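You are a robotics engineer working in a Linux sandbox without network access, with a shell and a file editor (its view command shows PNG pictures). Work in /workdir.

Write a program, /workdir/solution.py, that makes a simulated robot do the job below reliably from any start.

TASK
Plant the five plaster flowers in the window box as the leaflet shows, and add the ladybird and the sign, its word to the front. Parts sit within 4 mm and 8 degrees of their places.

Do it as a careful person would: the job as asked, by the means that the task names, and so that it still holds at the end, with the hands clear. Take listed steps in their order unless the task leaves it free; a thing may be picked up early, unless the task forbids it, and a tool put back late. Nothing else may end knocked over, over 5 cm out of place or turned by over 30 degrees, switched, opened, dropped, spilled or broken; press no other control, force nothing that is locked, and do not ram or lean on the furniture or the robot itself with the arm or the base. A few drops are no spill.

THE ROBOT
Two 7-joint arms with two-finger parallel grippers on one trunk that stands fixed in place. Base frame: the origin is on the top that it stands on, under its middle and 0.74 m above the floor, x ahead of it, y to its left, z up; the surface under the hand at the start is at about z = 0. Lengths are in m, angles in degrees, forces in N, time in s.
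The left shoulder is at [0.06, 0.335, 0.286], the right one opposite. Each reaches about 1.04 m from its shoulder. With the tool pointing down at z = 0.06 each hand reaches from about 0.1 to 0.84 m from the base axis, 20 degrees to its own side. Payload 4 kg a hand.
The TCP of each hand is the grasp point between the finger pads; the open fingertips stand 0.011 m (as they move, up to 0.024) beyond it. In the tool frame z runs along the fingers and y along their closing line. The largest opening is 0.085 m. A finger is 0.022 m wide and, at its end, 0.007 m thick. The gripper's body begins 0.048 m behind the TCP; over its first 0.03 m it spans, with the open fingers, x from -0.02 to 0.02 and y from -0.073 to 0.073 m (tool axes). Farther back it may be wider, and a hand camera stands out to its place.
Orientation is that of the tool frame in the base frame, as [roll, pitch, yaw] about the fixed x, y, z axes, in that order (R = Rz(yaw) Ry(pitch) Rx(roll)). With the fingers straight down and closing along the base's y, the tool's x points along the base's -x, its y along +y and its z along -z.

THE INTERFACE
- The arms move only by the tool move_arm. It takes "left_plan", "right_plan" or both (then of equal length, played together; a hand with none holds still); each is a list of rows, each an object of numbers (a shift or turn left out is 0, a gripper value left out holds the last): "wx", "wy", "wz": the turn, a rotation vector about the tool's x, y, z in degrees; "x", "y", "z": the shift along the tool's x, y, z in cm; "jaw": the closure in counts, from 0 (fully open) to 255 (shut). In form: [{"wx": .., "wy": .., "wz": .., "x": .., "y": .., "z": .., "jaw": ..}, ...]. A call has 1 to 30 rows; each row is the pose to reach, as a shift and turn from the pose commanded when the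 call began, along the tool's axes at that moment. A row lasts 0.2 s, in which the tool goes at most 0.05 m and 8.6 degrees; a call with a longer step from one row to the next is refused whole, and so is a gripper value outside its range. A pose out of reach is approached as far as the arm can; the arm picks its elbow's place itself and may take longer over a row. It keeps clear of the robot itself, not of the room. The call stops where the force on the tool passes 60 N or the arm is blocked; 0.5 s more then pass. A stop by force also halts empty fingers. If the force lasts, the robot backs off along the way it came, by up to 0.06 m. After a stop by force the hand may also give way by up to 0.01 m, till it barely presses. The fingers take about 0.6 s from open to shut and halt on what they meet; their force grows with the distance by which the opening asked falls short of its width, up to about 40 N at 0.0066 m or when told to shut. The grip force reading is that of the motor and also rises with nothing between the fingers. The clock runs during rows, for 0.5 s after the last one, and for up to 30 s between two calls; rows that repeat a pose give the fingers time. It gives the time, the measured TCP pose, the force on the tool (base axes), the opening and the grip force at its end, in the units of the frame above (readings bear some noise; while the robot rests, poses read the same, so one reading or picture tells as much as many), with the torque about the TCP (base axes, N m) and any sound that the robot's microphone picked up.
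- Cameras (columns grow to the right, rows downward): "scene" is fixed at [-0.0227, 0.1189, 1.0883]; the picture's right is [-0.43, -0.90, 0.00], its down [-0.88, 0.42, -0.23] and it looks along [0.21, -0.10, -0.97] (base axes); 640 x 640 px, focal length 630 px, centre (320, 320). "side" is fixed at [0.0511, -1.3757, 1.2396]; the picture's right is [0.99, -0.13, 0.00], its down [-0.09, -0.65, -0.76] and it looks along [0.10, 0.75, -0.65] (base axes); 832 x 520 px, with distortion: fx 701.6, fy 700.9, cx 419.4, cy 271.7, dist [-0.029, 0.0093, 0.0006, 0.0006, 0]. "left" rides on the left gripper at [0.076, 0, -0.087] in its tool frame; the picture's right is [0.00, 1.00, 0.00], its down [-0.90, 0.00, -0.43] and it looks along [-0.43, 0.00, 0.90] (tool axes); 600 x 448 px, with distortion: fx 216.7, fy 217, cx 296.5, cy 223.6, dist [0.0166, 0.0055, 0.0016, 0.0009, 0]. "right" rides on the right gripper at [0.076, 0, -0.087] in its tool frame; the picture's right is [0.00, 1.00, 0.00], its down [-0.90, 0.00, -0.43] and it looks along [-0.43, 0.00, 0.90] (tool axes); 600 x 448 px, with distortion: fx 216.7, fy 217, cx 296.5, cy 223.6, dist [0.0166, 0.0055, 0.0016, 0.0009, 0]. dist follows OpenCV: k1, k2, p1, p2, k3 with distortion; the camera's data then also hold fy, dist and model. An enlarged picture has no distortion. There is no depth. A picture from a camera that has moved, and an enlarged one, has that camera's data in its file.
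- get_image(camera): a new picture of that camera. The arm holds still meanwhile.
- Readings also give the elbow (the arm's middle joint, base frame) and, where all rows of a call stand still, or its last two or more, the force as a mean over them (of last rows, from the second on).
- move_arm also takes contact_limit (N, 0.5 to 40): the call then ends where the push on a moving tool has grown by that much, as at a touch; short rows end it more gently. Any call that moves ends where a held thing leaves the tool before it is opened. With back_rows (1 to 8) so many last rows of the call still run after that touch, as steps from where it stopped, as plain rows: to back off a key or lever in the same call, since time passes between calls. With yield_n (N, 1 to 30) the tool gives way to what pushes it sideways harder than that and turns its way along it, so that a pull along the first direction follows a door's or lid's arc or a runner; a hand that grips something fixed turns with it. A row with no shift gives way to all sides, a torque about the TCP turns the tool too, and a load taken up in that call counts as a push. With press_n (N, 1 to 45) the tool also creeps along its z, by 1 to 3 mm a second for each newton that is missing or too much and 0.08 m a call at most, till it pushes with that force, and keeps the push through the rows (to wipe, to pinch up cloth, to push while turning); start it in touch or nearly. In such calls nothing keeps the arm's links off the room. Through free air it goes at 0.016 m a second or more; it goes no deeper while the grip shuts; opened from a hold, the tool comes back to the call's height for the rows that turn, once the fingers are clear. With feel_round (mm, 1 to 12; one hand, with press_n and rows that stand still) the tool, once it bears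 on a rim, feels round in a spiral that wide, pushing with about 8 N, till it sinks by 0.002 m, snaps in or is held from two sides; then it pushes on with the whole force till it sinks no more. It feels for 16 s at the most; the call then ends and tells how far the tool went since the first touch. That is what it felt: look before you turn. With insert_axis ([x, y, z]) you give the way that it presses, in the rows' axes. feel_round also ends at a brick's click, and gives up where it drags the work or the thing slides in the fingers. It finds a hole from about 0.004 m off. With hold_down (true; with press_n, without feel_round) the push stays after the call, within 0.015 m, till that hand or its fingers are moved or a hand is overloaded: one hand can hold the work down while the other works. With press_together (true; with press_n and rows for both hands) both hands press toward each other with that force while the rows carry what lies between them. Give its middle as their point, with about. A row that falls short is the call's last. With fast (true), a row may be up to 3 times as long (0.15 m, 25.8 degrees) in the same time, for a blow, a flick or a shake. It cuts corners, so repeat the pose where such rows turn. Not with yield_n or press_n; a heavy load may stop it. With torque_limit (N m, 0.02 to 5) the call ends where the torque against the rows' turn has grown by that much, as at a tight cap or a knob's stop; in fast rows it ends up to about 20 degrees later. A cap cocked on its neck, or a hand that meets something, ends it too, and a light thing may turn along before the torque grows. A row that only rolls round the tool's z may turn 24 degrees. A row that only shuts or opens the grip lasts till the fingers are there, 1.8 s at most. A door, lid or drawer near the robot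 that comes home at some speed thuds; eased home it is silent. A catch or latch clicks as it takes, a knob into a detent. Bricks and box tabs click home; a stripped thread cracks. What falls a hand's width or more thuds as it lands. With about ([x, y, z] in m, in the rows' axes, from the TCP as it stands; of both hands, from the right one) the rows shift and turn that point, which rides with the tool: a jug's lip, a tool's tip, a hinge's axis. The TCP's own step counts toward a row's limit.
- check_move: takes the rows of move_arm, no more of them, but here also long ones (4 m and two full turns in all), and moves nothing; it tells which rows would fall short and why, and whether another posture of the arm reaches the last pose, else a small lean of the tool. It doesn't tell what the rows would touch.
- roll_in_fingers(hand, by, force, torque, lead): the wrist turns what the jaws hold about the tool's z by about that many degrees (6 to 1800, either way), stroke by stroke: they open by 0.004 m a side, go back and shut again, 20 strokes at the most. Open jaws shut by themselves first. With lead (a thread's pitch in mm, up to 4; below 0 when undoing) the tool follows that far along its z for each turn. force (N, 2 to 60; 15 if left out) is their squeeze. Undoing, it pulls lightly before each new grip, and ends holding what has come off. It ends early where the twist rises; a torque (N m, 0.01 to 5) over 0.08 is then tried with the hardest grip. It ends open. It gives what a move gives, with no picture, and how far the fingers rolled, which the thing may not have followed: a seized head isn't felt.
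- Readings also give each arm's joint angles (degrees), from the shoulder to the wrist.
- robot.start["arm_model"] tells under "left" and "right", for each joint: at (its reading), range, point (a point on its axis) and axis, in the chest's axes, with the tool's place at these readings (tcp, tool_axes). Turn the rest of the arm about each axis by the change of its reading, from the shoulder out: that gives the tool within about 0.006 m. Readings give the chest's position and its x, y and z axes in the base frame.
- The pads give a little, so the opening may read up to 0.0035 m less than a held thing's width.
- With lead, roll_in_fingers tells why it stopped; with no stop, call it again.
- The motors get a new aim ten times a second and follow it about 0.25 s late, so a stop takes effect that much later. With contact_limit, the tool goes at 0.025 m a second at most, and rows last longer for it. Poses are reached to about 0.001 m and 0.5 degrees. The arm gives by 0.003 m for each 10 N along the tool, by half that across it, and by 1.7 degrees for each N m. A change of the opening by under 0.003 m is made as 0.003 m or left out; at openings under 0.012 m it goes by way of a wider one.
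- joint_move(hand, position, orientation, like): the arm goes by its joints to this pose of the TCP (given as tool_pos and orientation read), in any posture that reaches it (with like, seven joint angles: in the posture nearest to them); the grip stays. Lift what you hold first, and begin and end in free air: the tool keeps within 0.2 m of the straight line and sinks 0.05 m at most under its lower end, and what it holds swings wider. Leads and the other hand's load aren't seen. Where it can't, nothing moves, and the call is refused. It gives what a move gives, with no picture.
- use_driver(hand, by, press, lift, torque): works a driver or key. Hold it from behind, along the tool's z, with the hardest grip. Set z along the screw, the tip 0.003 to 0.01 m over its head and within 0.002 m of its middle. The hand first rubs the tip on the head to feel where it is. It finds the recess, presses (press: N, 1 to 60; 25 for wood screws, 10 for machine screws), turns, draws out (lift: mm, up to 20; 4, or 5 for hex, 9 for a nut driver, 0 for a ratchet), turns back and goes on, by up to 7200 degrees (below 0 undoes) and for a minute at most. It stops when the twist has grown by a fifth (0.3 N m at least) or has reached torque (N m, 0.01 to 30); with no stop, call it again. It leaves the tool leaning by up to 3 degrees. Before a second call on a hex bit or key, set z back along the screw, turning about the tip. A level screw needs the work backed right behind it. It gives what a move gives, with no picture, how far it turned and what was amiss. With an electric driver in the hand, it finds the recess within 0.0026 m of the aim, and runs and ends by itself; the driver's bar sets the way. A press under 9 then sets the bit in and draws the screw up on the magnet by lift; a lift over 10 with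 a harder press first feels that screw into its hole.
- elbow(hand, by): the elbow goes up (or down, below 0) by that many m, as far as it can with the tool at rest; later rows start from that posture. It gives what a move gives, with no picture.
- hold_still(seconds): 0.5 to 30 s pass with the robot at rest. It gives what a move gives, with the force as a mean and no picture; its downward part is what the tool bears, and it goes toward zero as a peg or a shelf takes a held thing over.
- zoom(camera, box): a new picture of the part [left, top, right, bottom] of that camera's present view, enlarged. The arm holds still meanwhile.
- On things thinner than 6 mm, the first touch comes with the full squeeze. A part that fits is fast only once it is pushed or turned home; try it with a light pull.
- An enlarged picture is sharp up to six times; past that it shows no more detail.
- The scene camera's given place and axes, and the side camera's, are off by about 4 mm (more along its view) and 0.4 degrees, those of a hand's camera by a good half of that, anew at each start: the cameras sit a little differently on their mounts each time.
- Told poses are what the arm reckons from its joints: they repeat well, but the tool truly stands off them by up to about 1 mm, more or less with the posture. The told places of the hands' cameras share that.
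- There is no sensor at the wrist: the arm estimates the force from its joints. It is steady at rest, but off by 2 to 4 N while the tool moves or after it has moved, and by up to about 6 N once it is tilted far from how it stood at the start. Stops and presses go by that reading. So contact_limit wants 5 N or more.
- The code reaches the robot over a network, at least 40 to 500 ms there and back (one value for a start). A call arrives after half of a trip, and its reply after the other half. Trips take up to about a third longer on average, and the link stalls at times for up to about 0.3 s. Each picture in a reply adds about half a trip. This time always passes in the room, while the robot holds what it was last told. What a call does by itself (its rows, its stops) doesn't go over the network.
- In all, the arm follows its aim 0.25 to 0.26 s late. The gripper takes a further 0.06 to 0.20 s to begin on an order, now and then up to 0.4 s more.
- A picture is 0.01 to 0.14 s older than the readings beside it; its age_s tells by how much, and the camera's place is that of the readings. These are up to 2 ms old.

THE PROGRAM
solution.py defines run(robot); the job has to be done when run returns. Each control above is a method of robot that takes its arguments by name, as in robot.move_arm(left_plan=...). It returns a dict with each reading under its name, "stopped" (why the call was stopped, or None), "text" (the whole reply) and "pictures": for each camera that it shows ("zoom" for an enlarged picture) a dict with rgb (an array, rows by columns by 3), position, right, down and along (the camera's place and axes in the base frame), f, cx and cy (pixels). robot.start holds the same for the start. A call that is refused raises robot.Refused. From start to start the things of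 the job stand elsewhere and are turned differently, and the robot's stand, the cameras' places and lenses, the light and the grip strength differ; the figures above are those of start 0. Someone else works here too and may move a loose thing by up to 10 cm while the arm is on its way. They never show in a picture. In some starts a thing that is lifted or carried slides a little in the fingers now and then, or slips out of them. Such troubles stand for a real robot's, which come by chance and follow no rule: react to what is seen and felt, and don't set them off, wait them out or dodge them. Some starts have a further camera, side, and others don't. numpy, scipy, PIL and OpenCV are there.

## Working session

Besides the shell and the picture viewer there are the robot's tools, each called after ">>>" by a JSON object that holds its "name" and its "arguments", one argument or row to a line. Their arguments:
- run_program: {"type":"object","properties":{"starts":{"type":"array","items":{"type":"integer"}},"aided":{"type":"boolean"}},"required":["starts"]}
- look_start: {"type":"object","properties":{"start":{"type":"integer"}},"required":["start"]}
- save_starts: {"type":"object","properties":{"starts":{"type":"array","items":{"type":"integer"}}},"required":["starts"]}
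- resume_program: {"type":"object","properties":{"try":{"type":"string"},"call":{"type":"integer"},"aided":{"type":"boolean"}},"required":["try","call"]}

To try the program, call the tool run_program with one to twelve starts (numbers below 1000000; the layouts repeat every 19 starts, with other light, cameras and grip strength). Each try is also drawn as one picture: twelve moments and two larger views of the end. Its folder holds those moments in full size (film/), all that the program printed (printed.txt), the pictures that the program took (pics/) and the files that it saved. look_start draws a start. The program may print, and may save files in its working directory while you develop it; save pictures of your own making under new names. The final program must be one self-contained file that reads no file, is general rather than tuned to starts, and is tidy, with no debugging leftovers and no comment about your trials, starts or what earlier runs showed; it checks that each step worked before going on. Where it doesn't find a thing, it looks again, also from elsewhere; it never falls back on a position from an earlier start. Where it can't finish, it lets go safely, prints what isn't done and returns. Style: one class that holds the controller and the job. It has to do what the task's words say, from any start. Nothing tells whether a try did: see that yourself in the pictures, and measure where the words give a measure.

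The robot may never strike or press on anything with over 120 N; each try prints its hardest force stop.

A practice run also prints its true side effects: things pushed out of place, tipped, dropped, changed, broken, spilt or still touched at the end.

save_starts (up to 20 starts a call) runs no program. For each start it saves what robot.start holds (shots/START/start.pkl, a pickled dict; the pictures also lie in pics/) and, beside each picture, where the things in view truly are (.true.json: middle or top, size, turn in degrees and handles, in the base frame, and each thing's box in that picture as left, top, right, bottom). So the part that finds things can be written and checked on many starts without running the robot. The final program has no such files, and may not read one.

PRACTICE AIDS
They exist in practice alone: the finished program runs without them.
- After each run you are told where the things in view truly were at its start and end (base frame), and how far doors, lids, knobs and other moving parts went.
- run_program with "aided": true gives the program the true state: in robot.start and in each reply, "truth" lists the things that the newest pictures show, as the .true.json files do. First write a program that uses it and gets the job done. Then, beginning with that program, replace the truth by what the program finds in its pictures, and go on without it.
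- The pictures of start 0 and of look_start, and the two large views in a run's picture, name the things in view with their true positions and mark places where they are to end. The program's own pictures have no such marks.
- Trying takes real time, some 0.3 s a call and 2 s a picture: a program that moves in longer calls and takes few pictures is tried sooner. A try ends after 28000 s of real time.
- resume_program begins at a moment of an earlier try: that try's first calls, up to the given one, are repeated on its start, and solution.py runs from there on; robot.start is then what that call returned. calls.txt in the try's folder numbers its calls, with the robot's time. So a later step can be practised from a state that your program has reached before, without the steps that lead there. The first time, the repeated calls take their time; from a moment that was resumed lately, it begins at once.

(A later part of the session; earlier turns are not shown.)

```bash
cd /workdir && cat src/d_arm.py src/z_dev.py
```

```text
# ---------------------------------------------------------------- the arms

def other(hand):
    return HANDS[hand == 'left']


def arm_model(start, hand):
    model = SimpleNamespace(**{name: np.array(values, float) for name, values in start['arm_model'][hand].items()})
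    model.axis /= norm(model.axis, axis=1, keepdims=True)
    model.chest, model.tool = frame(*start['chest position']), frame(*model.tcp)
    model.tool[:3, :3] = Rotation.from_matrix(model.tool_axes.T).as_matrix()
    return model


def chain(model, angles):
    """For rows of joint angles: the frames of the tool, and the points and axes of the joints."""
    pose, points, axes = np.tile(model.chest, (len(angles), 1, 1)), [], []
    for point, axis, turn in zip(model.point, model.axis, (angles - model.at).T):
        points.append(pose[:, :3, :3] @ point + pose[:, :3, 3])
        axes.append(pose[:, :3, :3] @ axis)
        step = np.tile(np.eye(4), (len(angles), 1, 1))
        step[:, :3, :3] = Rotation.from_rotvec(turn[:, None] * axis, degrees=True).as_matrix()
        step[:, :3, 3] = point - step[:, :3, :3] @ point
        pose = pose @ step
    return pose @ model.tool, np.stack(points, 1), np.stack(axes, 1)


def follow(model, angles, goals, swivel=True):
    """Joint angles that bring the tool to the goals by the shortest way, and what each posture costs (inf if it won't do)."""
    angles, going = np.array(angles, float), np.arange(len(goals))
    for _ in range(25):
        tools, points, axes = chain(model, angles[going])
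        miss = np.c_[goals[going, :3, 3] - tools[:, :3, 3],
                     Rotation.from_matrix(goals[going, :3, :3] @ tools[:, :3, :3].transpose(0, 2, 1)).as_rotvec()]
        slopes = np.concatenate([np.cross(axes, tools[:, None, :3, 3] - points), axes], 2)
        slopes[:, 2] *= swivel
        step = (slopes @ np.linalg.solve(slopes.transpose(0, 2, 1) @ slopes + 1e-4 * np.eye(6), miss[..., None]))[..., 0]
        angles[going] += step / np.maximum(1, abs(step).max(1, keepdims=True) / 0.25) / DEG
        going = going[norm(miss, axis=1) > 0.001]
        if not len(going):
            break
    margin = np.minimum(angles - model.range[:, 0] - [0, 0, 130, 15, 50, 0, 0], model.range[:, 1] - angles - [0, 0, 130, 0, 50, 0, 0])
    cost = np.where(margin.min(1) < 2.5, np.inf, (np.clip(1 - margin / 14, 0, 1) ** 2).sum(1) * 2)
    cost[going] = np.inf
    return angles, cost


def upright_posture(model, goals):
    """Joint angles with the elbow straight up for each goal, and their costs."""
    wrist = goals[:, :3, 3] - 0.31 * goals[:, :3, 2] - model.point[0]
    bearing, yaw = np.arctan2(wrist[:, 1], wrist[:, 0]) / DEG, np.arctan2(goals[:, 1, 0], goals[:, 0, 0]) / DEG
    angles = np.tile([0.0, 25, 0, 100, 0, 55, 0], (len(goals), 1))
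    angles[:, [0, 6]] = np.sign(model.axis[0, 2]) * np.c_[bearing, wrap(yaw - bearing)]
    return follow(model, wrap(follow(model, angles, goals, False)[0]), goals, False)


def balls(start, end, radius, count=8):
    """A rod as a row of balls (x, y, z, radius)."""
    return np.c_[np.linspace(start, end, count), np.full(count, radius)]


def arm_balls(model, angles):
    """Upper arm, forearm and hand, with some room to spare."""
    tools, points, _ = chain(model, np.array([angles], float))
    shoulder, elbow, wrist = points[0, [1, 3, 5]]
    return np.vstack([balls(shoulder, elbow, 0.07), balls(elbow, wrist, 0.065),
                      balls(wrist, carry(tools[0], [0, 0, -0.04]), 0.065), balls(*carry(tools[0], [[0, 0, -0.08], [0.05, 0, -0.11]]), 0.085, 2)])


def fingertip(width):
    """How far the fingertips stand beyond the TCP at an opening."""
    return np.sqrt(0.05715 ** 2 - (width / 2 - 0.0049) ** 2) - 0.0325


def hand_boxes(width, load=None):
    """The half of the hand on its +y side as boxes (middle, half size): the finger first, the load last."""
    side, tip = width / 2 / MM, fingertip(width) / MM
    bounds = MM * np.array([
        [-11, side, tip - 38, 11, side + 12, tip], [-14, side, tip - 46, 14, side + 24, tip - 28],
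        [-20, side, tip - 62, 20, side + 34, tip - 42], [-20, 14, -95, 20, 70, tip - 58], [-20, 0, -100, 20, 40, -47],
        [-55, 0, -122, 20, 18, -78], [20, 0, -116, 97, 20, -78], [-38, 0, -140, 38, 38, -95],
        [35, 0, -170, 78, 45, -135], [-47, 0, -360, 47, 47, -140]])
    if load is not None:
        bounds = np.vstack([bounds, np.r_[load.min(0) * [1, 0, 1], load[:, 0].max(), abs(load[:, 1]).max(), load[:, 2].max()]])
    return np.c_[bounds[:, 3:] + bounds[:, :3], bounds[:, 3:] - bounds[:, :3]] / 2


HAND = hand_boxes(0.085)


def farthest(tool, boxes, way):
    """How far the hand stands out in a direction of the base frame."""
    local = way @ tool[:3, :3]
    local[1] = abs(local[1])
    return way @ tool[:3, 3] + (boxes[:, :3] @ local + boxes[:, 3:] @ abs(local)).max()


def clearance(tool, boxes, things):
    """The least distance from the hand to things given as balls, 20 mm at the most."""
    local = (things[:, :3] - tool[:3, 3]) @ tool[:3, :3]
    local[:, 1] = abs(local[:, 1])
    close = (np.maximum(local - (boxes[:, :3] + boxes[:, 3:]).max(0), (boxes[:, :3] - boxes[:, 3:]).min(0) - local).max(1)
             < things[:, 3] + 0.02)
    beyond = abs(local[close, None] - boxes[:, :3]) - boxes[:, 3:]
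    return (norm(np.maximum(beyond, 0), axis=2) + np.minimum(beyond.max(2), 0) - things[close, 3:]).min(initial=0.02)


def at_cruise(tool, boxes):
    """The tool, raised so that hand and load pass over the flowers."""
    return raised(tool, max(0, CRUISE + farthest(tool, boxes, -UP)))


def make_grip(kind, pose, width, cost=0.0):
    """A way to hold a part: pose is the tool's frame in the part's."""
    return SimpleNamespace(pose=pose, width=width, cost=cost,
                           boxes=hand_boxes(width + SPARE, carry(inv(pose), kind.shape.skin)))


def grips(kind):
    """All grips in which the pads meet a part at opposite places, with the tool leaning by up to 45 degrees."""
    band = kind.shape.skin[kind.shape.skin[:, 2] > kind.pivot - kind.reach]
    found = []
    for turn in np.arange(0, 360 / kind.fold, 18 if kind is STAR else 15):
        x, y, _ = carry(frame(yaw=-turn), band).T
        x, y = x[abs(x) < 0.0115], y[abs(x) < 0.0115]
        width, (first, second) = np.ptp(y), (x[y > y.max() - 0.5 * MM], x[y < y.min() + 0.5 * MM])
        skew = max(first.min(), second.min()) - min(first.max(), second.max())
        if skew > 0.03 * width or kind is SIGN and turn % 180 != 90:
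            continue
        wobble = max(0, 1 - max(np.ptp(first), np.ptp(second)) / 0.012) * (width / 0.04) ** 2
        for lean in (0, -15, 15, -30, 30, -45, 45):
            reach = min(kind.reach, (kind.pivot - 2.5 * MM - 0.011 * abs(np.sin(lean * DEG))) / np.cos(lean * DEG))
            pose = (frame(z=kind.pivot, yaw=turn) @ frame(y=(y.max() + y.min()) / 2, roll=180)
                    @ frame(pitch=lean) @ frame(z=reach - fingertip(width)))
            found.append(make_grip(kind, pose, width, (lean / 30) ** 2 + abs(lean) / 60 + wobble + 0.3 * (skew > 0)))
    return found


def make_route(hand, grip, place, depth, host):
    """The tool's way to a part at a place: from high down to near, along the fingers to entry, and straight down to low."""
    way = place[:3, 2] if place[2, 2] > 0.99 else UP
    low = place @ grip.pose
    entry = frame(*way * (depth + ENTRY)) @ low
    near = entry @ frame(z=-0.06)
    return SimpleNamespace(hand=hand, grip=grip, place=place, depth=depth, host=host, way=way, low=low, entry=entry, near=near,
                           high=at_cruise(near, grip.boxes), postures=[], cost=0.0, crowding=None)


def early_release(route):
    """How far short of its end a route has to stop, so that the stem between the fingers keeps off the palm."""
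    if route.host:
        stem = np.pad(carry(route.host.pose, route.host.kind.shape.skin), ((0, 0), (0, 1)))
        for height in np.arange(0, route.depth, 0.002):
            if clearance(raised(route.low, height), route.grip.boxes[3:len(HAND)], stem) > 0.003:
                return height
    return 0.0


def turns(kind):
    """The turns at which to try a part's outline."""
    return [0] if kind.fold == 24 else [-6, 0, 6] if kind is SIGN else np.arange(0, 360 / kind.fold, 10)


def alike(kind, pose):
    """All poses in which a part looks as it does in this one."""
    return [pose @ frame(yaw=turn) for turn in np.arange(kind.fold) * 360 / kind.fold]


import os, pickle, time, builtins, traceback
np.set_printoptions(precision=2, suppress=True, linewidth=200)
cv2.setNumThreads(1)
_log = open('log.txt', 'w', buffering=1)
_now = dict(n=0, t=0, view=None, box=None)
def log(*a): builtins.print(f"{_now['n']:4d} {_now['t']:6.1f}", *a, file=_log)
def print(*a):
    log('**', *a); builtins.print(f"{_now['n']} {_now['t']:.0f}s", *a)
def _mm(g): return '(' + ' '.join(f'{v:.1f}' for v in g[:3] * 1e3) + ' | ' + ' '.join(f'{v:.1f}' for v in g[3:] / DEG) + ')'
def _pose(p): return 'None' if p is None else f'[{p[0,3]*1e3:.1f} {p[1,3]*1e3:.1f} {p[2,3]*1e3:.1f} y{heading(p):.1f} lean{np.degrees(np.arccos(np.clip(abs(p[2,2]),0,1))):.1f}]'
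def _pack(reply):
    r = dict(reply); r['pictures'] = {k: {**p, 'rgb': cv2.imencode('.png', np.ascontiguousarray(p['rgb']), [cv2.IMWRITE_PNG_COMPRESSION, 1])[1]} for k, p in (reply.get('pictures') or {}).items()}
    return r
class _Rec:
    def __init__(s, robot):
        s.r, s.start, s.Refused = robot, robot.start, robot.Refused
        s.f = None
        if s.f: pickle.dump(('start', {}, _pack(robot.start)), s.f)
    def __getattr__(s, name):
        def call(**k):
            try: r = getattr(s.r, name)(**k)
            except s.Refused as e:
                log('REFUSED', name, e)
                if s.f: pickle.dump((name, k, str(e)), s.f)
                raise
            if s.f: pickle.dump((name, k, _pack(r)), s.f); s.f.flush()
            _now['n'] += 1; _now['t'] = r.get('time', _now['t'])
            h = k.get('hand') or ('left' if 'left_plan' in k else 'right' if 'right_plan' in k else None)
            if h:
                extra = [l.replace('the force on the tool changed by as much as was asked; the commanded pose now lies on the row\'s line, as far along as the tool got', 'TOUCH') for l in r['text'].split('\n') if l and not l.startswith(('left', 'right', 'chest', 'time'))]
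                what = 'jm' if name == 'joint_move' else 'jaw' if 'jaw' in k[h + '_plan'][0] else 'feel' if 'contact_limit' in k else 'ROUND' if 'feel_round' in k else 'mv'
                log('   ', what, h[0], np.array(r[h + '_tool_pos']) * 1e3, r[h + '_orientation'], 'q', np.int32(np.round(r[h + '_joint angles'])), 'F', r[h + '_wrist_force'], f"w {r[h + '_width']*1e3:.1f}", r[h + '_grasp_force'], *extra)
            return r
        return call
_fits = []
_fit = fit
def fit(view, shape, colours, pose, spread, reach, about=None):
    out = _fit(view, shape, colours, pose, spread, reach, about); _fits.append((view, shape, colours, *out)); return out
def _show(tag):
    os.makedirs('ov', exist_ok=True)
    for view in {id(f[0]): f[0] for f in _fits}.values():
        im = view.rgb[..., ::-1].copy(); best = {}
        for f in _fits:
            if f[0] is view and f[4] >= best.get(id(f[1]), (0,) * 5)[4] - .03: best[id(f[1])] = f
        for k, (_, shape, colours, pose, share) in enumerate(best.values()):
            for col in colours:
                for p in border(view, shape, inv(view.pose) @ pose, col)[0][::2]:
                    cv2.circle(im, tuple(np.int32(p * 16)), 12, (255, 0, 255) if col not in ('pink', 'purple', 'red') else (0, 255, 255), -1, cv2.LINE_AA, 4)
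            cv2.putText(im, f'{colours[0]} {share:.2f}', (4, 34 + 16 * k), 0, .5, (0, 255, 255), 1)
        cv2.putText(im, f"{_now['n']} {tag}", (4, 16), 0, .5, (0, 255, 255), 1)
        cv2.imwrite(f"ov/{_now['n']:04d}_{tag}.jpg", im)
def _wrap(name, after, show=None):
    f = getattr(WindowBox, name)
    def g(self, *a, **k):
        if show and name != 'measure_place': _fits.clear()
        pre = SimpleNamespace(grip=self.grip, planter=self.planter.pose, poses={id(p): p.pose for p in self.parts}, fits=len(_fits))
        try: out = f(self, *a, **k)
        except RuntimeError:
            if show: _show(show + '_fail')
            raise
        after(self, out, pre, *a, **k)
        if show and name != 'measure_load': _show(show)
        return out
    setattr(WindowBox, name, g)
def _sh(pre): return [round(float(f[4]), 2) for f in _fits[pre.fits:]][-6:]
_wrap('measure', lambda s, o, pre, part, hand: log('measure', part.kind.name, o, _pose(part.pose), _mm(gap(pre.poses[id(part)], part.pose)), _sh(pre)), 'measure')
_wrap('measure_load', lambda s, o, pre, view: log('load', _mm(gap(inv(pre.grip.pose), inv(s.grip.pose))), 'tool axes', _mm(gap(pre.grip.pose, s.grip.pose)), _sh(pre)), 'hover')
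_ml = WindowBox.measure_load
def _measure_load(self, view):
    kind, tool = self.held.kind, self.tools[self.hand]
    pose = tool @ inv(self.grip.pose); pads = tool @ frame(z=carry(inv(self.grip.pose), [0, 0, kind.pivot])[2])
    p, sh = _fit(view, kind.shape, [kind.colour], pose, [0.006, 0.002, 0.006, 0.03, 0.1, 0.1], 3 * MM, pads)
    log('loose', kind.name, _mm(gap(pads, p @ inv(pose) @ pads)), f'{sh:.2f}')
    pickle.dump(dict(kind=kind.name, told=view.told, pose=view.pose, focal=view.focal, centre=view.centre, tool=tool, grip=self.grip.pose, gains=self.gains[self.hand]), open(f"hover{_now['n']}.pkl", 'wb'))
    return _ml(self, view)
WindowBox.measure_load = _measure_load
_wrap('measure_place', lambda s, o, pre, view, step: log('place', _pose(o), 'planter', _pose(s.planter.pose), 'rel', None if o is None else _mm(gap(pre.planter @ step.place, o)), _sh(pre)), 'hover')
_wrap('planter_stands', lambda s, o, pre, hand: log('stands', o, _sh(pre)), 'stands')
_wrap('lower', lambda s, o, pre, route: log('LOWER', o, 'off', _mm(gap(route.place, s.tools[route.hand] @ inv(route.grip.pose))), 'early', early_release(route)))
_wrap('spot', lambda s, o, pre, thing, views: log('spot', thing.name, o, _pose(thing.pose)))
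_wrap('calibrate', lambda s, o, pre, hand: log('calibrated', hand, len(o), _mm(gap(np.eye(4), s.mounts[hand])), _pose(s.planter.pose)))
_wrap('scan', lambda s, o, pre, camera: log('scan', camera, [p.kind.name + _pose(p.pose) for p in s.parts if p.pose is not None and pre.poses[id(p)] is None], 'missing', [p.kind.name for p in s.missing()]), 'scan')
_wrap('cheapest', lambda s, o, pre, plans: log('plan', f'{o[0]:.2f}', o[1] and (o[1].hand, _pose(o[1].low), f'w {o[1].grip.width*1e3:.0f} tight {o[1].crowding:.2f}')))
_co = WindowBox.carry_out
def _carry_out(self, step):
    log('=====', step.kind.name, f'x {step.place[0,3]*1e3:.0f} cpu {time.process_time():.0f}'); _co(self, step)
    if step.part: log('done', step.kind.name, _mm(gap(self.planter.pose @ step.place, step.part.pose)))
WindowBox.carry_out = _carry_out
def run(robot):
    box = _now['box'] = WindowBox(_Rec(robot)); log('walls', box.walls)
    try: box.run()
    except Exception:
        log(traceback.format_exc()); raise
    log(f'cpu {time.process_time():.0f}')
```

```bash
cd /workdir && sed -n 1,330p src/e_job.py
```

```text
# ---------------------------------------------------------------- the controller and the job

class WindowBox:
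    """Drives both arms through the leaflet. A step that fails raises RuntimeError and is tried again."""

    def __init__(self, robot):
        self.robot = robot
        self.note(robot.start)
        self.aims = dict(self.tools)
        pictures = robot.start['pictures']
        self.gains = {camera: white_balance(picture['rgb']) for camera, picture in pictures.items()}
        self.mounts = {camera: np.eye(4) for camera in pictures}
        self.views = {camera: make_view(picture, self.gains[camera], told_frame(picture), np.eye(4))
                      for camera, picture in pictures.items()}
        self.fixed = [camera for camera in pictures if camera not in HANDS]
        self.lenses = {hand: inv(self.tools[hand]) @ self.views[hand].told for hand in HANDS}
        self.models = {hand: arm_model(robot.start, hand) for hand in HANDS}
        self.walls = table_ends(self.views.values())
        self.steps = leaflet()
        self.planter = SimpleNamespace(name='planter', shape=PLANTER, colour='soil', pose=np.eye(4))
        self.rack = SimpleNamespace(name='rack', shape=RACK, colour='wood', pose=np.eye(4))
        self.parts = [SimpleNamespace(kind=kind, pose=bay, on=self.rack, bay=bay, detour=6) for kind, bay in BAYS]
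        self.parts += [SimpleNamespace(kind=kind, pose=None, on=None, bay=None, detour=6)
                       for kind in [LADYBIRD, YELLOW, BUD, ROSE, STAR, PINK] + 5 * [LEAF]]
        self.others = np.zeros((0, 3))
        self.hand, self.held, self.grip = 'right', None, None
        self.parked = dict.fromkeys(HANDS, False)

    # ------------------------------------------------------------ moving

    def note(self, reply):
        self.state = reply
        self.tools = {hand: frame(*reply[hand + '_tool_pos'], *reply[hand + '_orientation'][::-1]) for hand in HANDS}

    def angles(self, hand):
        return np.array(self.state[hand + '_joint angles'], float)

    def boxes(self, hand):
        return self.grip.boxes if self.held and hand == self.hand else hand_boxes(self.state[hand + '_width'])

    def play(self, hand, poses, **options):
        """Run the tool through poses, one a row. Returns why it was stopped, if it was."""
        self.parked[hand] = False
        for first in range(0, len(poses), 20):
            part = list(poses[first:first + 20])
            changes = [gap(self.aims[hand], pose) for pose in part + part[-1:]]
            rows = [dict(zip(('x', 'y', 'z', 'wx', 'wy', 'wz'), map(float, np.r_[100 * change[:3], change[3:] / DEG])))
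                    for change in changes]
            self.note(self.robot.move_arm(**{hand + '_plan': rows}, **options))
            self.arrived(hand, part[-1])
            if self.state['stopped']:
                return self.state['stopped']
        return None

    def arrived(self, hand, goal):
        """Keep track of the commanded pose, from which the next rows count, and make sure that the load is still there."""
        tool = self.tools[hand]
        aim = goal if close(tool, goal, np.inf, 1.2) else tool
        self.aims[hand] = frame(*tool[:3, 3] - aim[:3, 3]) @ aim if self.state['stopped'] or not close(tool, aim, 0.002, 2) else aim
        if self.held and self.state[self.hand + '_width'] < self.grip.width - 0.005:
            self.held.pose, self.held = None, None
            raise RuntimeError('it has left the fingers')

    def settle(self, hand, goal, point):
        """Shift the tool sideways, so that a point that rides with it stands where the goal has it."""
        miss = (carry(self.tools[hand], point) - carry(goal, point))[:2]
        if norm(miss) > 0.6 * MM:
            self.aims[hand] = frame(*0.8 * miss) @ goal
            self.play(hand, [goal])

    def move(self, hand, *goals, step=0.03, **options):
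        """Go through goals in straight lines, and make sure that the tool got there."""
        corners = [self.aims[hand], *goals]
        stopped = self.play(hand, [pose for start, end in zip(corners, goals) for pose in line(start, end, step)], **options)
        if stopped or not close(self.tools[hand], goals[-1], 0.004, 2):
            raise RuntimeError(f'the {hand} hand did not get there ({stopped})')

    def jaws(self, hand, width):
        counts = int(np.clip(round((0.0852 - width) / 0.000334), 0, 255))
        self.note(self.robot.move_arm(**{hand + '_plan': [{'jaw': counts}]}))

    def swing(self, hand, goal, posture, splits=2):
        """Go to a pose by the joints; in two halves, where the way bends too far out to be taken in one."""
        self.parked[hand] = False
        middle = (self.angles(hand) + posture) / 2
        between = chain(self.models[hand], middle[None])[0][0]
        if not splits or norm(between[:2, 3] - (self.tools[hand] + goal)[:2, 3] / 2) < 0.17:
            try:
                self.note(self.robot.joint_move(
                    hand=hand, position=goal[:3, 3].tolist(), like=posture.tolist(),
                    orientation=Rotation.from_matrix(goal[:3, :3]).as_euler('xyz', degrees=True).tolist()))
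                self.arrived(hand, goal)
                if self.state['stopped']:
                    raise RuntimeError(f'the {hand} arm was stopped ({self.state["stopped"]})')
                return
            except self.robot.Refused:
                if not splits:
                    raise
        self.swing(hand, between, middle, splits - 1)
        self.swing(hand, goal, posture, splits - 1)

    def travel(self, hand, goal, posture):
        """Rise, and swing to a pose by the joints, as high as it takes to pass everything."""
        boxes, model, around = self.boxes(hand), self.models[hand], self.surroundings(hand, arm=self.angles(other(hand)))
        ways = []
        for lift in (0, 0.04, 0.08, 0.12, 0.16):
            ends = np.array([raised(at_cruise(self.aims[hand], boxes), lift), raised(goal, lift)])
            angles, costs = follow(model, [self.angles(hand), posture], ends)
            path = np.linspace(*angles, 3 + int(np.ptp(angles, axis=0).max() / 6))[1:-1]
            tight = [self.tightness(hand, pose, boxes, around, each) for pose, each in zip(chain(model, path)[0], path)]
            ways.append((min(max(tight), 50) + 100 * np.isinf(costs[1]) + 5 * lift, ends, angles[1]))
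            if ways[-1][0] < 1:
                break
        _, (start, end), posture = min(ways, key=lambda way: way[0])
        if not close(self.tools[hand], start, 0.005, 1):
            self.move(hand, start)
        self.swing(hand, end, posture)
        if end[2, 3] > goal[2, 3] + 0.005:
            self.move(hand, goal)

    def parking(self, hand):
        """The pose and the posture in which an arm waits, drawn in and off to its side."""
        side = -0.2 if hand == 'right' else min(0.2, self.walls[1] - 0.47)
        pose = frame(*self.models[hand].point[0, :2] + [np.sqrt(0.28 ** 2 - side ** 2), side], 0.36, roll=180)
        return pose, upright_posture(self.models[hand], pose[None])[0][0]

    def park(self, hand):
        if not self.parked[hand]:
            self.travel(hand, *self.parking(hand))
            self.parked[hand] = True

    def visit(self, hand, x, y, yaw):
        """Hold a hand over a spot, to look from there. Tells whether it could."""
        boxes, model = self.boxes(hand), self.models[hand]
        pose = at_cruise(frame(x, y, 0.24, yaw, roll=180), boxes)
        (posture,), (cost,) = upright_posture(model, pose[None])
        if cost + self.tightness(hand, pose, boxes, self.surroundings(hand), posture) > 6:
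            return False
        self.park(other(hand))
        self.travel(hand, pose, posture)
        return True

    def approach(self, route):
        """Go to where a route's end is looked at from."""
        self.park(other(route.hand))
        if not close(self.tools[route.hand], route.near, 0.02, 15):
            self.travel(route.hand, route.high, route.postures[0])
        self.move(route.hand, route.near, step=0.02)

    def withdraw(self, route):
        aim = self.aims[route.hand]
        self.move(route.hand, raised(aim, max(0, route.entry[2, 3] - aim[2, 3])), step=0.012)
        self.move(route.hand, route.near)

    # ------------------------------------------------------------ planning

    def surroundings(self, hand, without=(), arm=None):
        """What a hand has to keep clear of, as balls: known things, tall things, and whatever else is there."""
        skins = [carry(thing.pose, thing.shape.skin) for thing in (self.planter, self.rack)] + [POST.skin]
        skins += [carry(part.pose, part.kind.shape.skin) for part in self.parts
                  if part.pose is not None and not any(part is spared for spared in (self.held, *without))]
        base = self.models[hand].point[0] * [1, 1, 0]
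        tall = np.vstack([balls([0, 0, 0.1], [-0.15, 0, 0.7], 0.03, 30),
                          balls(base * [1, -1, 1], base * [1, -1, 1] + 0.3 * UP, 0.06, 12),
                          arm_balls(self.models[other(hand)], self.parking(other(hand))[1] if arm is None else arm)])
        known = np.vstack([np.pad(np.vstack(skins), ((0, 0), (0, 1))), tall, balls(base, base + 0.3 * UP, 0.055, 15)])
        return SimpleNamespace(known=known, tall=tall, others=np.pad(self.others, ((0, 0), (0, 1))))

    def tightness(self, hand, tool, boxes, around, posture):
        """What it costs that hand and arm come near things: 0 with room to spare, inf where they would touch."""
        arm = arm_balls(self.models[hand], posture)[:16]
        least = min(clearance(tool, boxes, around.known), 0.01 - farthest(tool, boxes[1:len(HAND)], -UP),
                    (cdist(arm[:, :3], around.tall[:, :3]) - arm[:, 3:] - around.tall[:, 3]).min(),
                    *[wall - 0.005 - max(farthest(tool, boxes, way), (arm[:, :3] @ way + arm[:, 3]).max())
                      for wall, way in zip(self.walls, np.eye(3))])
        cost = sum(4 * (1 - room / 0.02) ** 2 for room in (least, clearance(tool, boxes, around.others)))
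        return cost if least > 0.002 else np.inf

    def routes(self, hand, choices, places, depth, part=None, host=None):
        """The ways in which a hand can reach a part at one of the places, with one of the grips in choices."""
        found = [make_route(hand, grip, place, depth, host) for grip in choices for place in places]
        around = self.surroundings(hand, (part, host))
        for stop in ('high', 'near', 'low'):
            if not found:
                break
            goals = np.array([getattr(route, stop) for route in found])
            if stop == 'high':
                postures, costs = upright_posture(self.models[hand], goals)
                costs += abs(postures - self.angles(hand)).max(1) / 900
            else:
                postures, costs = follow(self.models[hand], [route.postures[-1] for route in found], goals)
            for route, posture, cost in zip(found, postures, costs):
                route.postures.append(posture)
                route.cost, route.around = route.cost + cost, around
            found = [route for route in found if route.cost < np.inf]
        return found

    def crowding(self, route):
        """What the tightest spot of a route costs."""
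        if route.crowding is None:
            (high, near, low), loaded = route.postures, route.grip.boxes
            bare, end = loaded[:len(HAND)], raised(route.low, early_release(route))
            route.crowding = 30 * (end[2, 3] - route.low[2, 3])
            worst = 0
            for tool, boxes, posture in [(end, bare, low), (route.entry, bare, low), (halfway(end, route.entry), bare, low),
                                         (route.near, loaded, near), (halfway(route.entry, route.near), loaded, near),
                                         (halfway(route.near, route.high), loaded, near), (route.high, loaded, high)]:
                if worst < np.inf:
                    worst = max(worst, self.tightness(route.hand, tool, boxes, route.around, posture))
            route.crowding += worst
        return route.crowding

    def cheapest(self, plans):
        """The least cost among plans, each an extra cost and some routes, and the first route of that plan."""
        least, best = np.inf, None
        for cost, routes in sorted(((extra + sum(route.cost for route in routes), routes) for extra, routes in plans),
                                   key=lambda plan: plan[0]):
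            if cost >= least:
                break
            for route in routes:
                cost += self.crowding(route) if cost < least else 0
            if cost < least:
                least, best = cost, routes[0]
        return least, best

    def goal(self, step):
        """Where a step's part belongs now."""
        return step.host.part.pose @ inv(step.host.place) @ step.place if step.host else self.planter.pose @ step.place

    def choose(self, step):
        """The part for a step and the route to pick it up by, such that it can be planted, or else put aside first."""
        choices, plans = grips(step.kind), []
        parts = [part for part in self.parts if part.kind is step.kind and part.pose is not None
                 and not any(part is done.part for done in self.steps)]
        for hand in HANDS:
            ends = self.routes(hand, choices, alike(step.kind, self.goal(step)), step.depth, *parts[:1] if len(parts) == 1 else [None],
                               host=step.host and step.host.part)
            for part in parts:
                depth = step.depth if part.on is self.planter else 0.03 if part.on else 0.005
                for pick in self.routes(hand, choices, alike(step.kind, part.pose), depth, part,
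                                        step.host.part if step.host and part.on is self.planter else None):
                    pick.part, extra = part, pick.grip.cost + 0.3 * (hand != self.hand)
                    plans += [(extra, [pick, end]) for end in ends if end.grip is pick.grip] + [(extra + part.detour, [pick])]
        route = self.cheapest(plans)[1]
        if route is None:
            raise RuntimeError('it is out of reach' if parts else 'it is nowhere to be seen')
        return route

    # ------------------------------------------------------------ looking

    def look(self, camera, points=None):
        """A new picture, enlarged round these points if there are any."""
        wide = self.views[camera]
        told = self.tools[camera] @ self.lenses[camera] if camera in HANDS else wide.told
        if points is None:
            picture = self.robot.get_image(camera=camera)['pictures'][camera]
        else:
            spots = pixels(wide, carry(inv(told @ self.mounts[camera]), points))
            half = np.clip(np.ptp(spots, axis=0) / 2 + 4, wide.size / 14, wide.size / 2 - 1)
            middle = np.clip((spots.min(0) + spots.max(0)) / 2, half, wide.size - half)
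            picture = self.robot.zoom(camera=camera, box=[int(edge) for edge in np.r_[middle - half, middle + half]])['pictures']['zoom']
        view = make_view(picture, self.gains[camera], told, self.mounts[camera])
        if points is None:
            self.views[camera] = view
        return view

    def tour(self):
        """Bring the cameras to ever new places, and name the one that is ready each time."""
        if not self.parked[self.hand]:
            yield from [self.hand, *self.fixed]
        for hand in (self.hand, other(self.hand)):
            self.park(hand)
        yield from self.fixed
        for hand, x, y, yaws in LOOKOUTS:
            for yaw in yaws:
                if self.visit(hand, x, y, yaw):
                    yield hand

    def riders(self, thing):
        return [part for part in self.parts if part.on is thing]

    def shift(self, thing, pose):
        """Take the planter or the rack to be at a new pose, with all that is on it."""
        change, thing.pose = pose @ inv(thing.pose), pose
        for part in self.riders(thing):
            part.pose = change @ part.pose

    def assembly(self, thing):
        """The planter or the rack with all that is on it, and the colours to know it by."""
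        pieces = [piece for part in sorted(self.riders(thing), key=lambda part: part.pose[2, 3] * (part.kind.fold < 24))
                  for piece in moved(part.kind.shown, inv(thing.pose) @ part.pose)]
        materials = [material for material, _ in [*thing.shape.pieces, *pieces]]
        return solid(*thing.shape.pieces, *pieces), [thing.colour] + [colour for colour in ('green', 'ring') if colour in materials][:1]

    def spot(self, thing, views):
        """Look for the planter or the rack all over these pictures. Tells whether it was found."""
        (shape, colours), least = self.assembly(thing), 0.7
        best = None
        for view in views:
            for middle, _ in patches(view, thing.colour, thing.shape.skin[:, 2].max(), 0.006, 0.07):
                pose, cover, share = recognise(view, shape, colours, frame(*middle[:2]), range(0, 360, 8), 0.07)
                score = (cover + share / 2) * in_sight(view, shape, pose) ** 0.25
                if score > least:
                    least, best = score, pose
            if least > 0.95:
                break
        if best is not None:
            self.shift(thing, best)
        return best is not None

    def find(self, thing):
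        if not any(self.spot(thing, [self.look(camera)]) for camera in self.tour()):
            raise RuntimeError(f'the {thing.name} is nowhere to be seen')

    def planter_stands(self, hand):
        """Whether the planter is still where it was."""
        before = self.planter.pose
        pose, share = fit(self.look(hand), self.assembly(self.planter)[0], ['soil'], before, [0.003, 0.003, 0, 0, 0, 0.02], 3 * MM)
        if share < 0.3 and self.spot(self.planter, (self.look(camera) for camera in self.fixed)):
            return close(before, self.planter.pose, 0.008, 3)
        return True

    def calibrate(self, hand):
        """Fit a hand camera's mount and the planter's pose to pictures of the rings from all round. Returns the pictures."""
        for _ in range(3):
            base, start = self.models[hand].point[0], self.planter.pose
            way = carry(start, [0, 0.022, 0])[:2] - base[:2]
            x, y = base[:2] + way * np.clip(norm(way), 0.28, 0.6) / norm(way)
            yaws = np.arctan2(way[1], way[0]) / DEG + np.array([-135, -45, 45, 135])
            yaws = yaws[::-1] if self.angles(hand)[6] * self.models[hand].axis[0, 2] > 0 else yaws
```

```bash
cd /workdir && sed -n 331,800p src/e_job.py
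```

```text
            views = [self.look(hand) for yaw in yaws if self.visit(hand, x, y, yaw)]
            if len(views) > 2:
                start = max((recognise(view, PLANTER, ['soil', 'ring'], start, [0], 0.02) for view in views), key=lambda found: found[2])[0]
                change, shares = refine(
                    [(view, PLANTER, 'ring') for view in views],
                    lambda values: [inv(view.told @ nudge(values[:6])) @ start @ nudge(values[6:]) for view in views],
                    [0.004] * 3 + [0.005] * 3 + [0.005, 0.005, 0, 0.001, 0.001, 0.02], 6 * MM)
                if sorted(shares)[-3] > 0.35:
                    self.mounts[hand] = nudge(change[:6])
                    self.shift(self.planter, start @ nudge(change[6:] * [1, 1, 0, 0, 0, 1]))
                    for view in views:
                        view.pose = view.told @ self.mounts[hand]
                    return views
            self.find(self.planter)
        raise RuntimeError(f'the {hand} camera does not make out the planter')

    def missing(self):
        return [part for part in self.parts if part.pose is None]

    def scan(self, camera):
        """Take a closer look at every patch of a missing part's colour that isn't a known thing."""
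        view = self.look(camera)
        for colour in sorted({part.kind.colour for part in self.missing()}):
            for middle, table in sorted(patches(view, colour, 0.012, 2e-4, 25e-4), key=lambda patch: -patch[1]):
                kinds = {part.kind.name: part for part in self.missing() if part.kind.colour == colour}
                if not kinds or table < 0.2 or any(
                        cdist([project(view, middle)], project(view, carry(part.pose, part.kind.shape.skin))).min()
                        < 0.018 * view.focal / norm(middle - view.pose[:3, 3])
                        for part in self.parts if part.pose is not None and part.kind.colour == colour):
                    continue
                closer = self.look(camera, middle + 0.045 * CORNERS * [1, 1, 0.3])
                for part in kinds.values():
                    pose, cover, share = recognise(closer, part.kind.shape, [colour], frame(*middle[:2]), turns(part.kind), 0.015)
                    if cover > 0.72 and share > 0.65:
                        part.pose = pose
                        self.others = self.others[norm(self.others[:, :2] - pose[:2, 3], axis=1) > 0.045]
                        break

    def search(self):
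        """Look for the missing parts, from ever more places, till all are found."""
        for camera in self.tour():
            self.scan(camera)
            if not self.missing():
                return

    def survey(self):
        """Calibrate the cameras, find all the things of the job, and map what else stands about."""
        for thing in (self.planter, self.rack):
            if not self.spot(thing, self.views.values()):
                self.find(thing)
        views = self.calibrate('left') + self.calibrate('right')
        self.park('right')
        for camera in self.fixed:
            view = self.look(camera)
            seen, _, share = recognise(view, PLANTER, ['soil', 'ring'], self.planter.pose, [0], 0.02)
            if share > 0.5:
                self.mounts[camera] = inv(view.told) @ self.planter.pose @ inv(seen) @ view.told
                view.pose = view.told @ self.mounts[camera]
            views.insert(0, view)
        self.spot(self.rack, views)
        self.map_others(views)
        self.search()
        self.map_others(views + [self.views[hand] for hand in HANDS])

    def map_others(self, views):
        known = [carry(part.pose, part.kind.shape.skin) for part in self.parts if part.pose is not None]
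        known += [carry(thing.pose, thing.shape.skin * [share, share, 1])
                  for thing in (self.planter, self.rack) for share in np.linspace(0, 1, 9)]
        known += [POST.skin * share for share in (0.4, 1, 1.4)]
        known += [carry(frame(*model.point[0]), POST.pieces[0][1][0] * share) for model in self.models.values() for share in (0.2, 0.7, 1.2)]
        self.others = other_things(views, np.vstack(known))

    def measure(self, part, hand):
        """Measure a part from close by, and tell whether it is there."""
        kind, before = part.kind, part.pose
        view = self.look(hand, carry(before, kind.shape.middle + (np.ptp(kind.shape.skin, axis=0) / 2 + [0.02, 0.02, 0]) * CORNERS))
        pose, cover, share = recognise(view, kind.shown, [kind.colour], before, turns(kind), 0.008 if part.on else 0.02)
        if kind.fold == 24:
            pose, share = fit(view, kind.shown, ['green'], pose, [0.001, 0.001, 0, 0.015, 0.015, 0], 2 * MM)
        if share < (0.4 if kind is SIGN else 0.55):
            return False
        if kind is SIGN and part.on is self.rack and faces_away(view, pose):
            part.pose = pose @ frame(yaw=180)
        else:
            part.pose = nearest(alike(kind, pose), before)
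        return True

    def measure_load(self, view):
        """Measure how the held part sits in the fingers."""
        kind, tool = self.held.kind, self.tools[self.hand]
        pose = tool @ inv(self.grip.pose)
        pads = tool @ frame(z=carry(inv(self.grip.pose), [0, 0, kind.pivot])[2])
        sure = [0.001, 0.001, 0.0003, 0.005, 0.008, 0.03]
        best, share = fit(view, kind.shape, [kind.colour], pose, sure, 2.5 * MM, pads)
        if share < 0.6 or not close(pose, best, 0.002, 3):
            swings = np.arange(-8, 9) * (2.5 if kind.fold == 24 else 5)
            tries = [overlap(view, kind.shape, [kind.colour], pads @ frame(pitch=swing) @ inv(pads) @ pose, 0.012) for swing in swings]
            for _, start in sorted(tries, key=lambda found: -found[0])[:3] + [(0, best)]:
                found = fit(view, kind.shape, [kind.colour], start, [0.006, 0.002, 0.006, 0.03, 0.1, 0.1], 3 * MM, pads)
                best, share = max((best, share), found, key=lambda found: found[1])
        if share < 0.35:
            raise RuntimeError('it cannot be made out in the fingers')
        self.grip = make_grip(kind, inv(best) @ tool, self.grip.width)

    def measure_place(self, view, step):
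        """Where a step's part has to go, from a picture of that place; None if the place isn't there."""
        if step.host:
            host = step.host.part
            leaves = [done.part for done in self.steps if done.host is step.host and done.part]
            shape = solid(*host.kind.shown.pieces, *[piece for leaf in leaves for piece in moved(LEAF.shape, inv(host.pose) @ leaf.pose)])
            pose = overlap(view, shape, ['green'], host.pose, 0.006)[1]
            pose, share = fit(view, shape, ['green'], pose, [0.002, 0.002, 0, 0.012, 0.012, 0.04 * len(leaves)], 3 * MM)
            if share < 0.5:
                return None
            for part in leaves + [host]:
                part.pose = pose @ inv(host.pose) @ part.pose
            host.pose = pose @ frame(yaw=heading(self.planter.pose) - heading(pose))
            return self.goal(step)
        shape, colours = self.assembly(self.planter)[0], ['soil', 'ring']
        pose = overlap(view, shape, colours, self.planter.pose, 0.008)[1]
        pose, share = fit(view, shape, colours, pose, [0.003, 0.003, 0.0007, 0.002, 0.002, 0.02], 4 * MM, pose @ step.place)
        if share < 0.4:
            return None
        self.shift(self.planter, frame(*pose[:2, 3], 0, heading(pose)))
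        if step.kind is LADYBIRD:
            peg, share = fit(view, PEG, ['white'], pose @ step.place, [0.002, 0.002, 0, 0, 0, 0], 3 * MM)
            return peg if share > 0.4 else None
        return pose @ step.place

    # ------------------------------------------------------------ the job

    def fetch(self, step):
        """Pick up a part for a step."""
        route = self.choose(step)
        part, hand, before = route.part, route.hand, route.part.pose
        self.approach(route)
        self.hand = hand
        if not self.measure(part, hand):
            if part.on:
                self.find(part.on)
            if not part.on or close(before, part.pose, 0.004, 3):
                part.pose, part.on = None, None
                self.search()
            raise RuntimeError('it is not where it was')
        if not close(before, part.pose, 0.008, 10):
            raise RuntimeError('it lies otherwise than was thought')
        route = make_route(hand, route.grip, part.pose @ inv(before) @ route.place, route.depth, route.host)
        self.jaws(hand, route.grip.width + SPARE)
        stopped = self.play(hand, line(self.aims[hand], route.entry, 0.03) + line(route.entry, route.low, 0.004), contact_limit=10)
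        if not stopped:
            self.jaws(hand, 0)
        width = self.state[hand + '_width']
        if stopped or not -0.0045 < width - route.grip.width < 0.004:
            self.jaws(hand, route.grip.width + SPARE)
            self.withdraw(route)
            raise RuntimeError('the fingers did not get hold of it')
        off = gap(route.low, self.tools[hand]) * [1, 0, 1, 0, 1, 0]
        self.held, self.grip, part.on = part, make_grip(part.kind, route.grip.pose @ nudge(off), width), None
        self.withdraw(route)

    def height(self, route):
        """How far the tool has yet to go to the end of a route."""
        return (self.tools[route.hand][:3, 3] - route.low[:3, 3]) @ route.way

    def lower(self, route):
        """Feel the held part down a route, and tell whether it got to the end."""
        hand, early, doubt = route.hand, early_release(route), min(0.007, 0.42 * route.depth)
        if self.play(hand, line(self.aims[hand], route.entry, 0.03), contact_limit=8):
            return False
        self.settle(hand, route.entry, inv(route.grip.pose)[:3, 3])
        for _ in range(3):
            heights, end = [self.height(route)], early or -0.012
            while heights[-1] > end or len(heights) < 2:
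                heights.append(max(heights[-1] - (0.004 if early + 0.008 < heights[-1] < route.depth - 0.004 else 0.0015), end))
            self.play(hand, [frame(*route.way * (height - heights[0])) @ self.aims[hand] for height in heights[1:]], contact_limit=7)
            if not early + 0.0015 < self.height(route) < route.depth - doubt:
                break
        return -0.007 < self.height(route) - early < doubt

    def learn_length(self, route):
        """The held part has touched the mouth of its seat: set it that much nearer or farther in the camera's line of sight."""
        farther = self.height(route) - (route.depth - 0.001)
        if 0.002 < abs(farther) < 0.012:
            way = inv(self.grip.pose)[:3, 3] - (self.lenses[self.hand] @ self.mounts[self.hand])[:3, 3]
            way *= farther / (way @ self.grip.pose[2, :3] * -1)
            self.grip = make_grip(self.held.kind, self.grip.pose @ frame(*-way), self.grip.width)

    def let_go(self, route, on):
        part, self.held = self.held, None
        part.pose, part.on = route.place, on
        self.jaws(route.hand, self.grip.width + SPARE)
        self.withdraw(route)

    def plant(self, step):
        """Put the held part in its place, and check it there."""
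        part, hand, host = self.held, self.hand, step.host and step.host.part
        ends = self.routes(hand, [self.grip], alike(part.kind, self.goal(step)), step.depth, host=host)
        cost, route = self.cheapest((0, [end]) for end in ends)
        if cost > part.detour + 1:
            return self.put_aside()
        self.approach(route)
        load = carry(self.tools[hand] @ inv(self.grip.pose), part.kind.shape.skin)
        view = self.look(hand, np.vstack([load + corner for corner in 0.008 * CORNERS]
                                         + [carry(self.goal(step), [0.04, 0.04, step.depth] * CORNERS.clip([-1, -1, 0]))]))
        self.measure_load(view)
        goal = self.measure_place(view, step)
        if goal is None:
            self.find(self.planter)
            raise RuntimeError('its place is not where it was')
        aside = route.low[:3, :2] @ HINTS[step.misses % len(HINTS)] * MM
        planned, route = route, make_route(hand, self.grip, frame(*aside[:2]) @ nearest(alike(part.kind, goal), route.place), step.depth, host)
        if not close(planned.low, route.low, 0.012, 8):
            raise RuntimeError('it has to come in otherwise than was thought')
        if not (self.lower(route) and self.planter_stands(hand)):
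            step.misses += 1
            self.learn_length(route)
            self.withdraw(route)
            raise RuntimeError('it did not go in')
        self.let_go(route, self.planter)
        part.pose = goal
        if not self.measure(part, hand):
            part.pose, part.on = None, None
            self.search()
            raise RuntimeError('it did not stay in its place')
        if not close(goal, part.pose, 0.003, 5):
            raise RuntimeError('it does not sit right')
        step.part = part

    def put_aside(self):
        """Set the held part down: in its bay of the rack, or on a free spot that both hands reach well."""
        part, hand = self.held, self.hand
        part.detour *= 5
        if part.bay is not None:
            places, depth = alike(part.kind, self.rack.pose @ part.bay), 0.035 - part.bay[2, 3]
        else:
            spots = GRID[::3, ::3, 0].reshape(-1, 3)
            spots = spots[(norm(spots[:, :2] - [0.3, 0], axis=1) < 0.3) & (spots[:, 0] > 0.12)]
            around = self.surroundings(hand)
            room = cKDTree(np.vstack([around.known, around.others])[:, :2]).query(spots[:, :2])[0]
            for thing in (self.planter, self.rack):
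                room[(abs(carry(inv(thing.pose), spots)) < thing.shape.skin.max(0)).all(1)] = 0
            liking = np.minimum(room, 0.085) - 0.1 * norm(spots[:, :2] - [0.3, 0], axis=1)
            places, depth = [frame(*spot, yaw) for spot in spots[np.argsort(-liking)[:8]] for yaw in range(0, 360, 30)], 0.005
        route = self.cheapest((0, [end]) for end in self.routes(hand, [self.grip], places, depth))[1]
        if route is None:
            raise RuntimeError('there is nowhere to put it down')
        self.approach(route)
        self.lower(route)
        self.let_go(route, None if part.bay is None else self.rack)

    def carry_out(self, step):
        for _ in range(8):
            try:
                if not self.held:
                    if any(part.kind is step.kind for part in self.missing()):
                        self.search()
                    self.fetch(step)
                self.plant(step)
            except (RuntimeError, self.robot.Refused) as trouble:
                print(f'{step.kind.name}: {trouble}')
            if step.part:
                return
        if self.held:
            self.put_aside()

    def run(self):
        try:
            self.survey()
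            for step in self.steps:
                if all(before.part for before in step.needs):
                    self.carry_out(step)
            for hand in (self.hand, other(self.hand)):
                self.park(hand)
        except (RuntimeError, self.robot.Refused) as trouble:
            print(f'Stopped: {trouble}')
        undone = [step.kind.name for step in self.steps if not step.part]
        print('Not in place: ' + ', '.join(undone) if undone else 'The window box is planted.')


def run(robot):
    WindowBox(robot).run()
```

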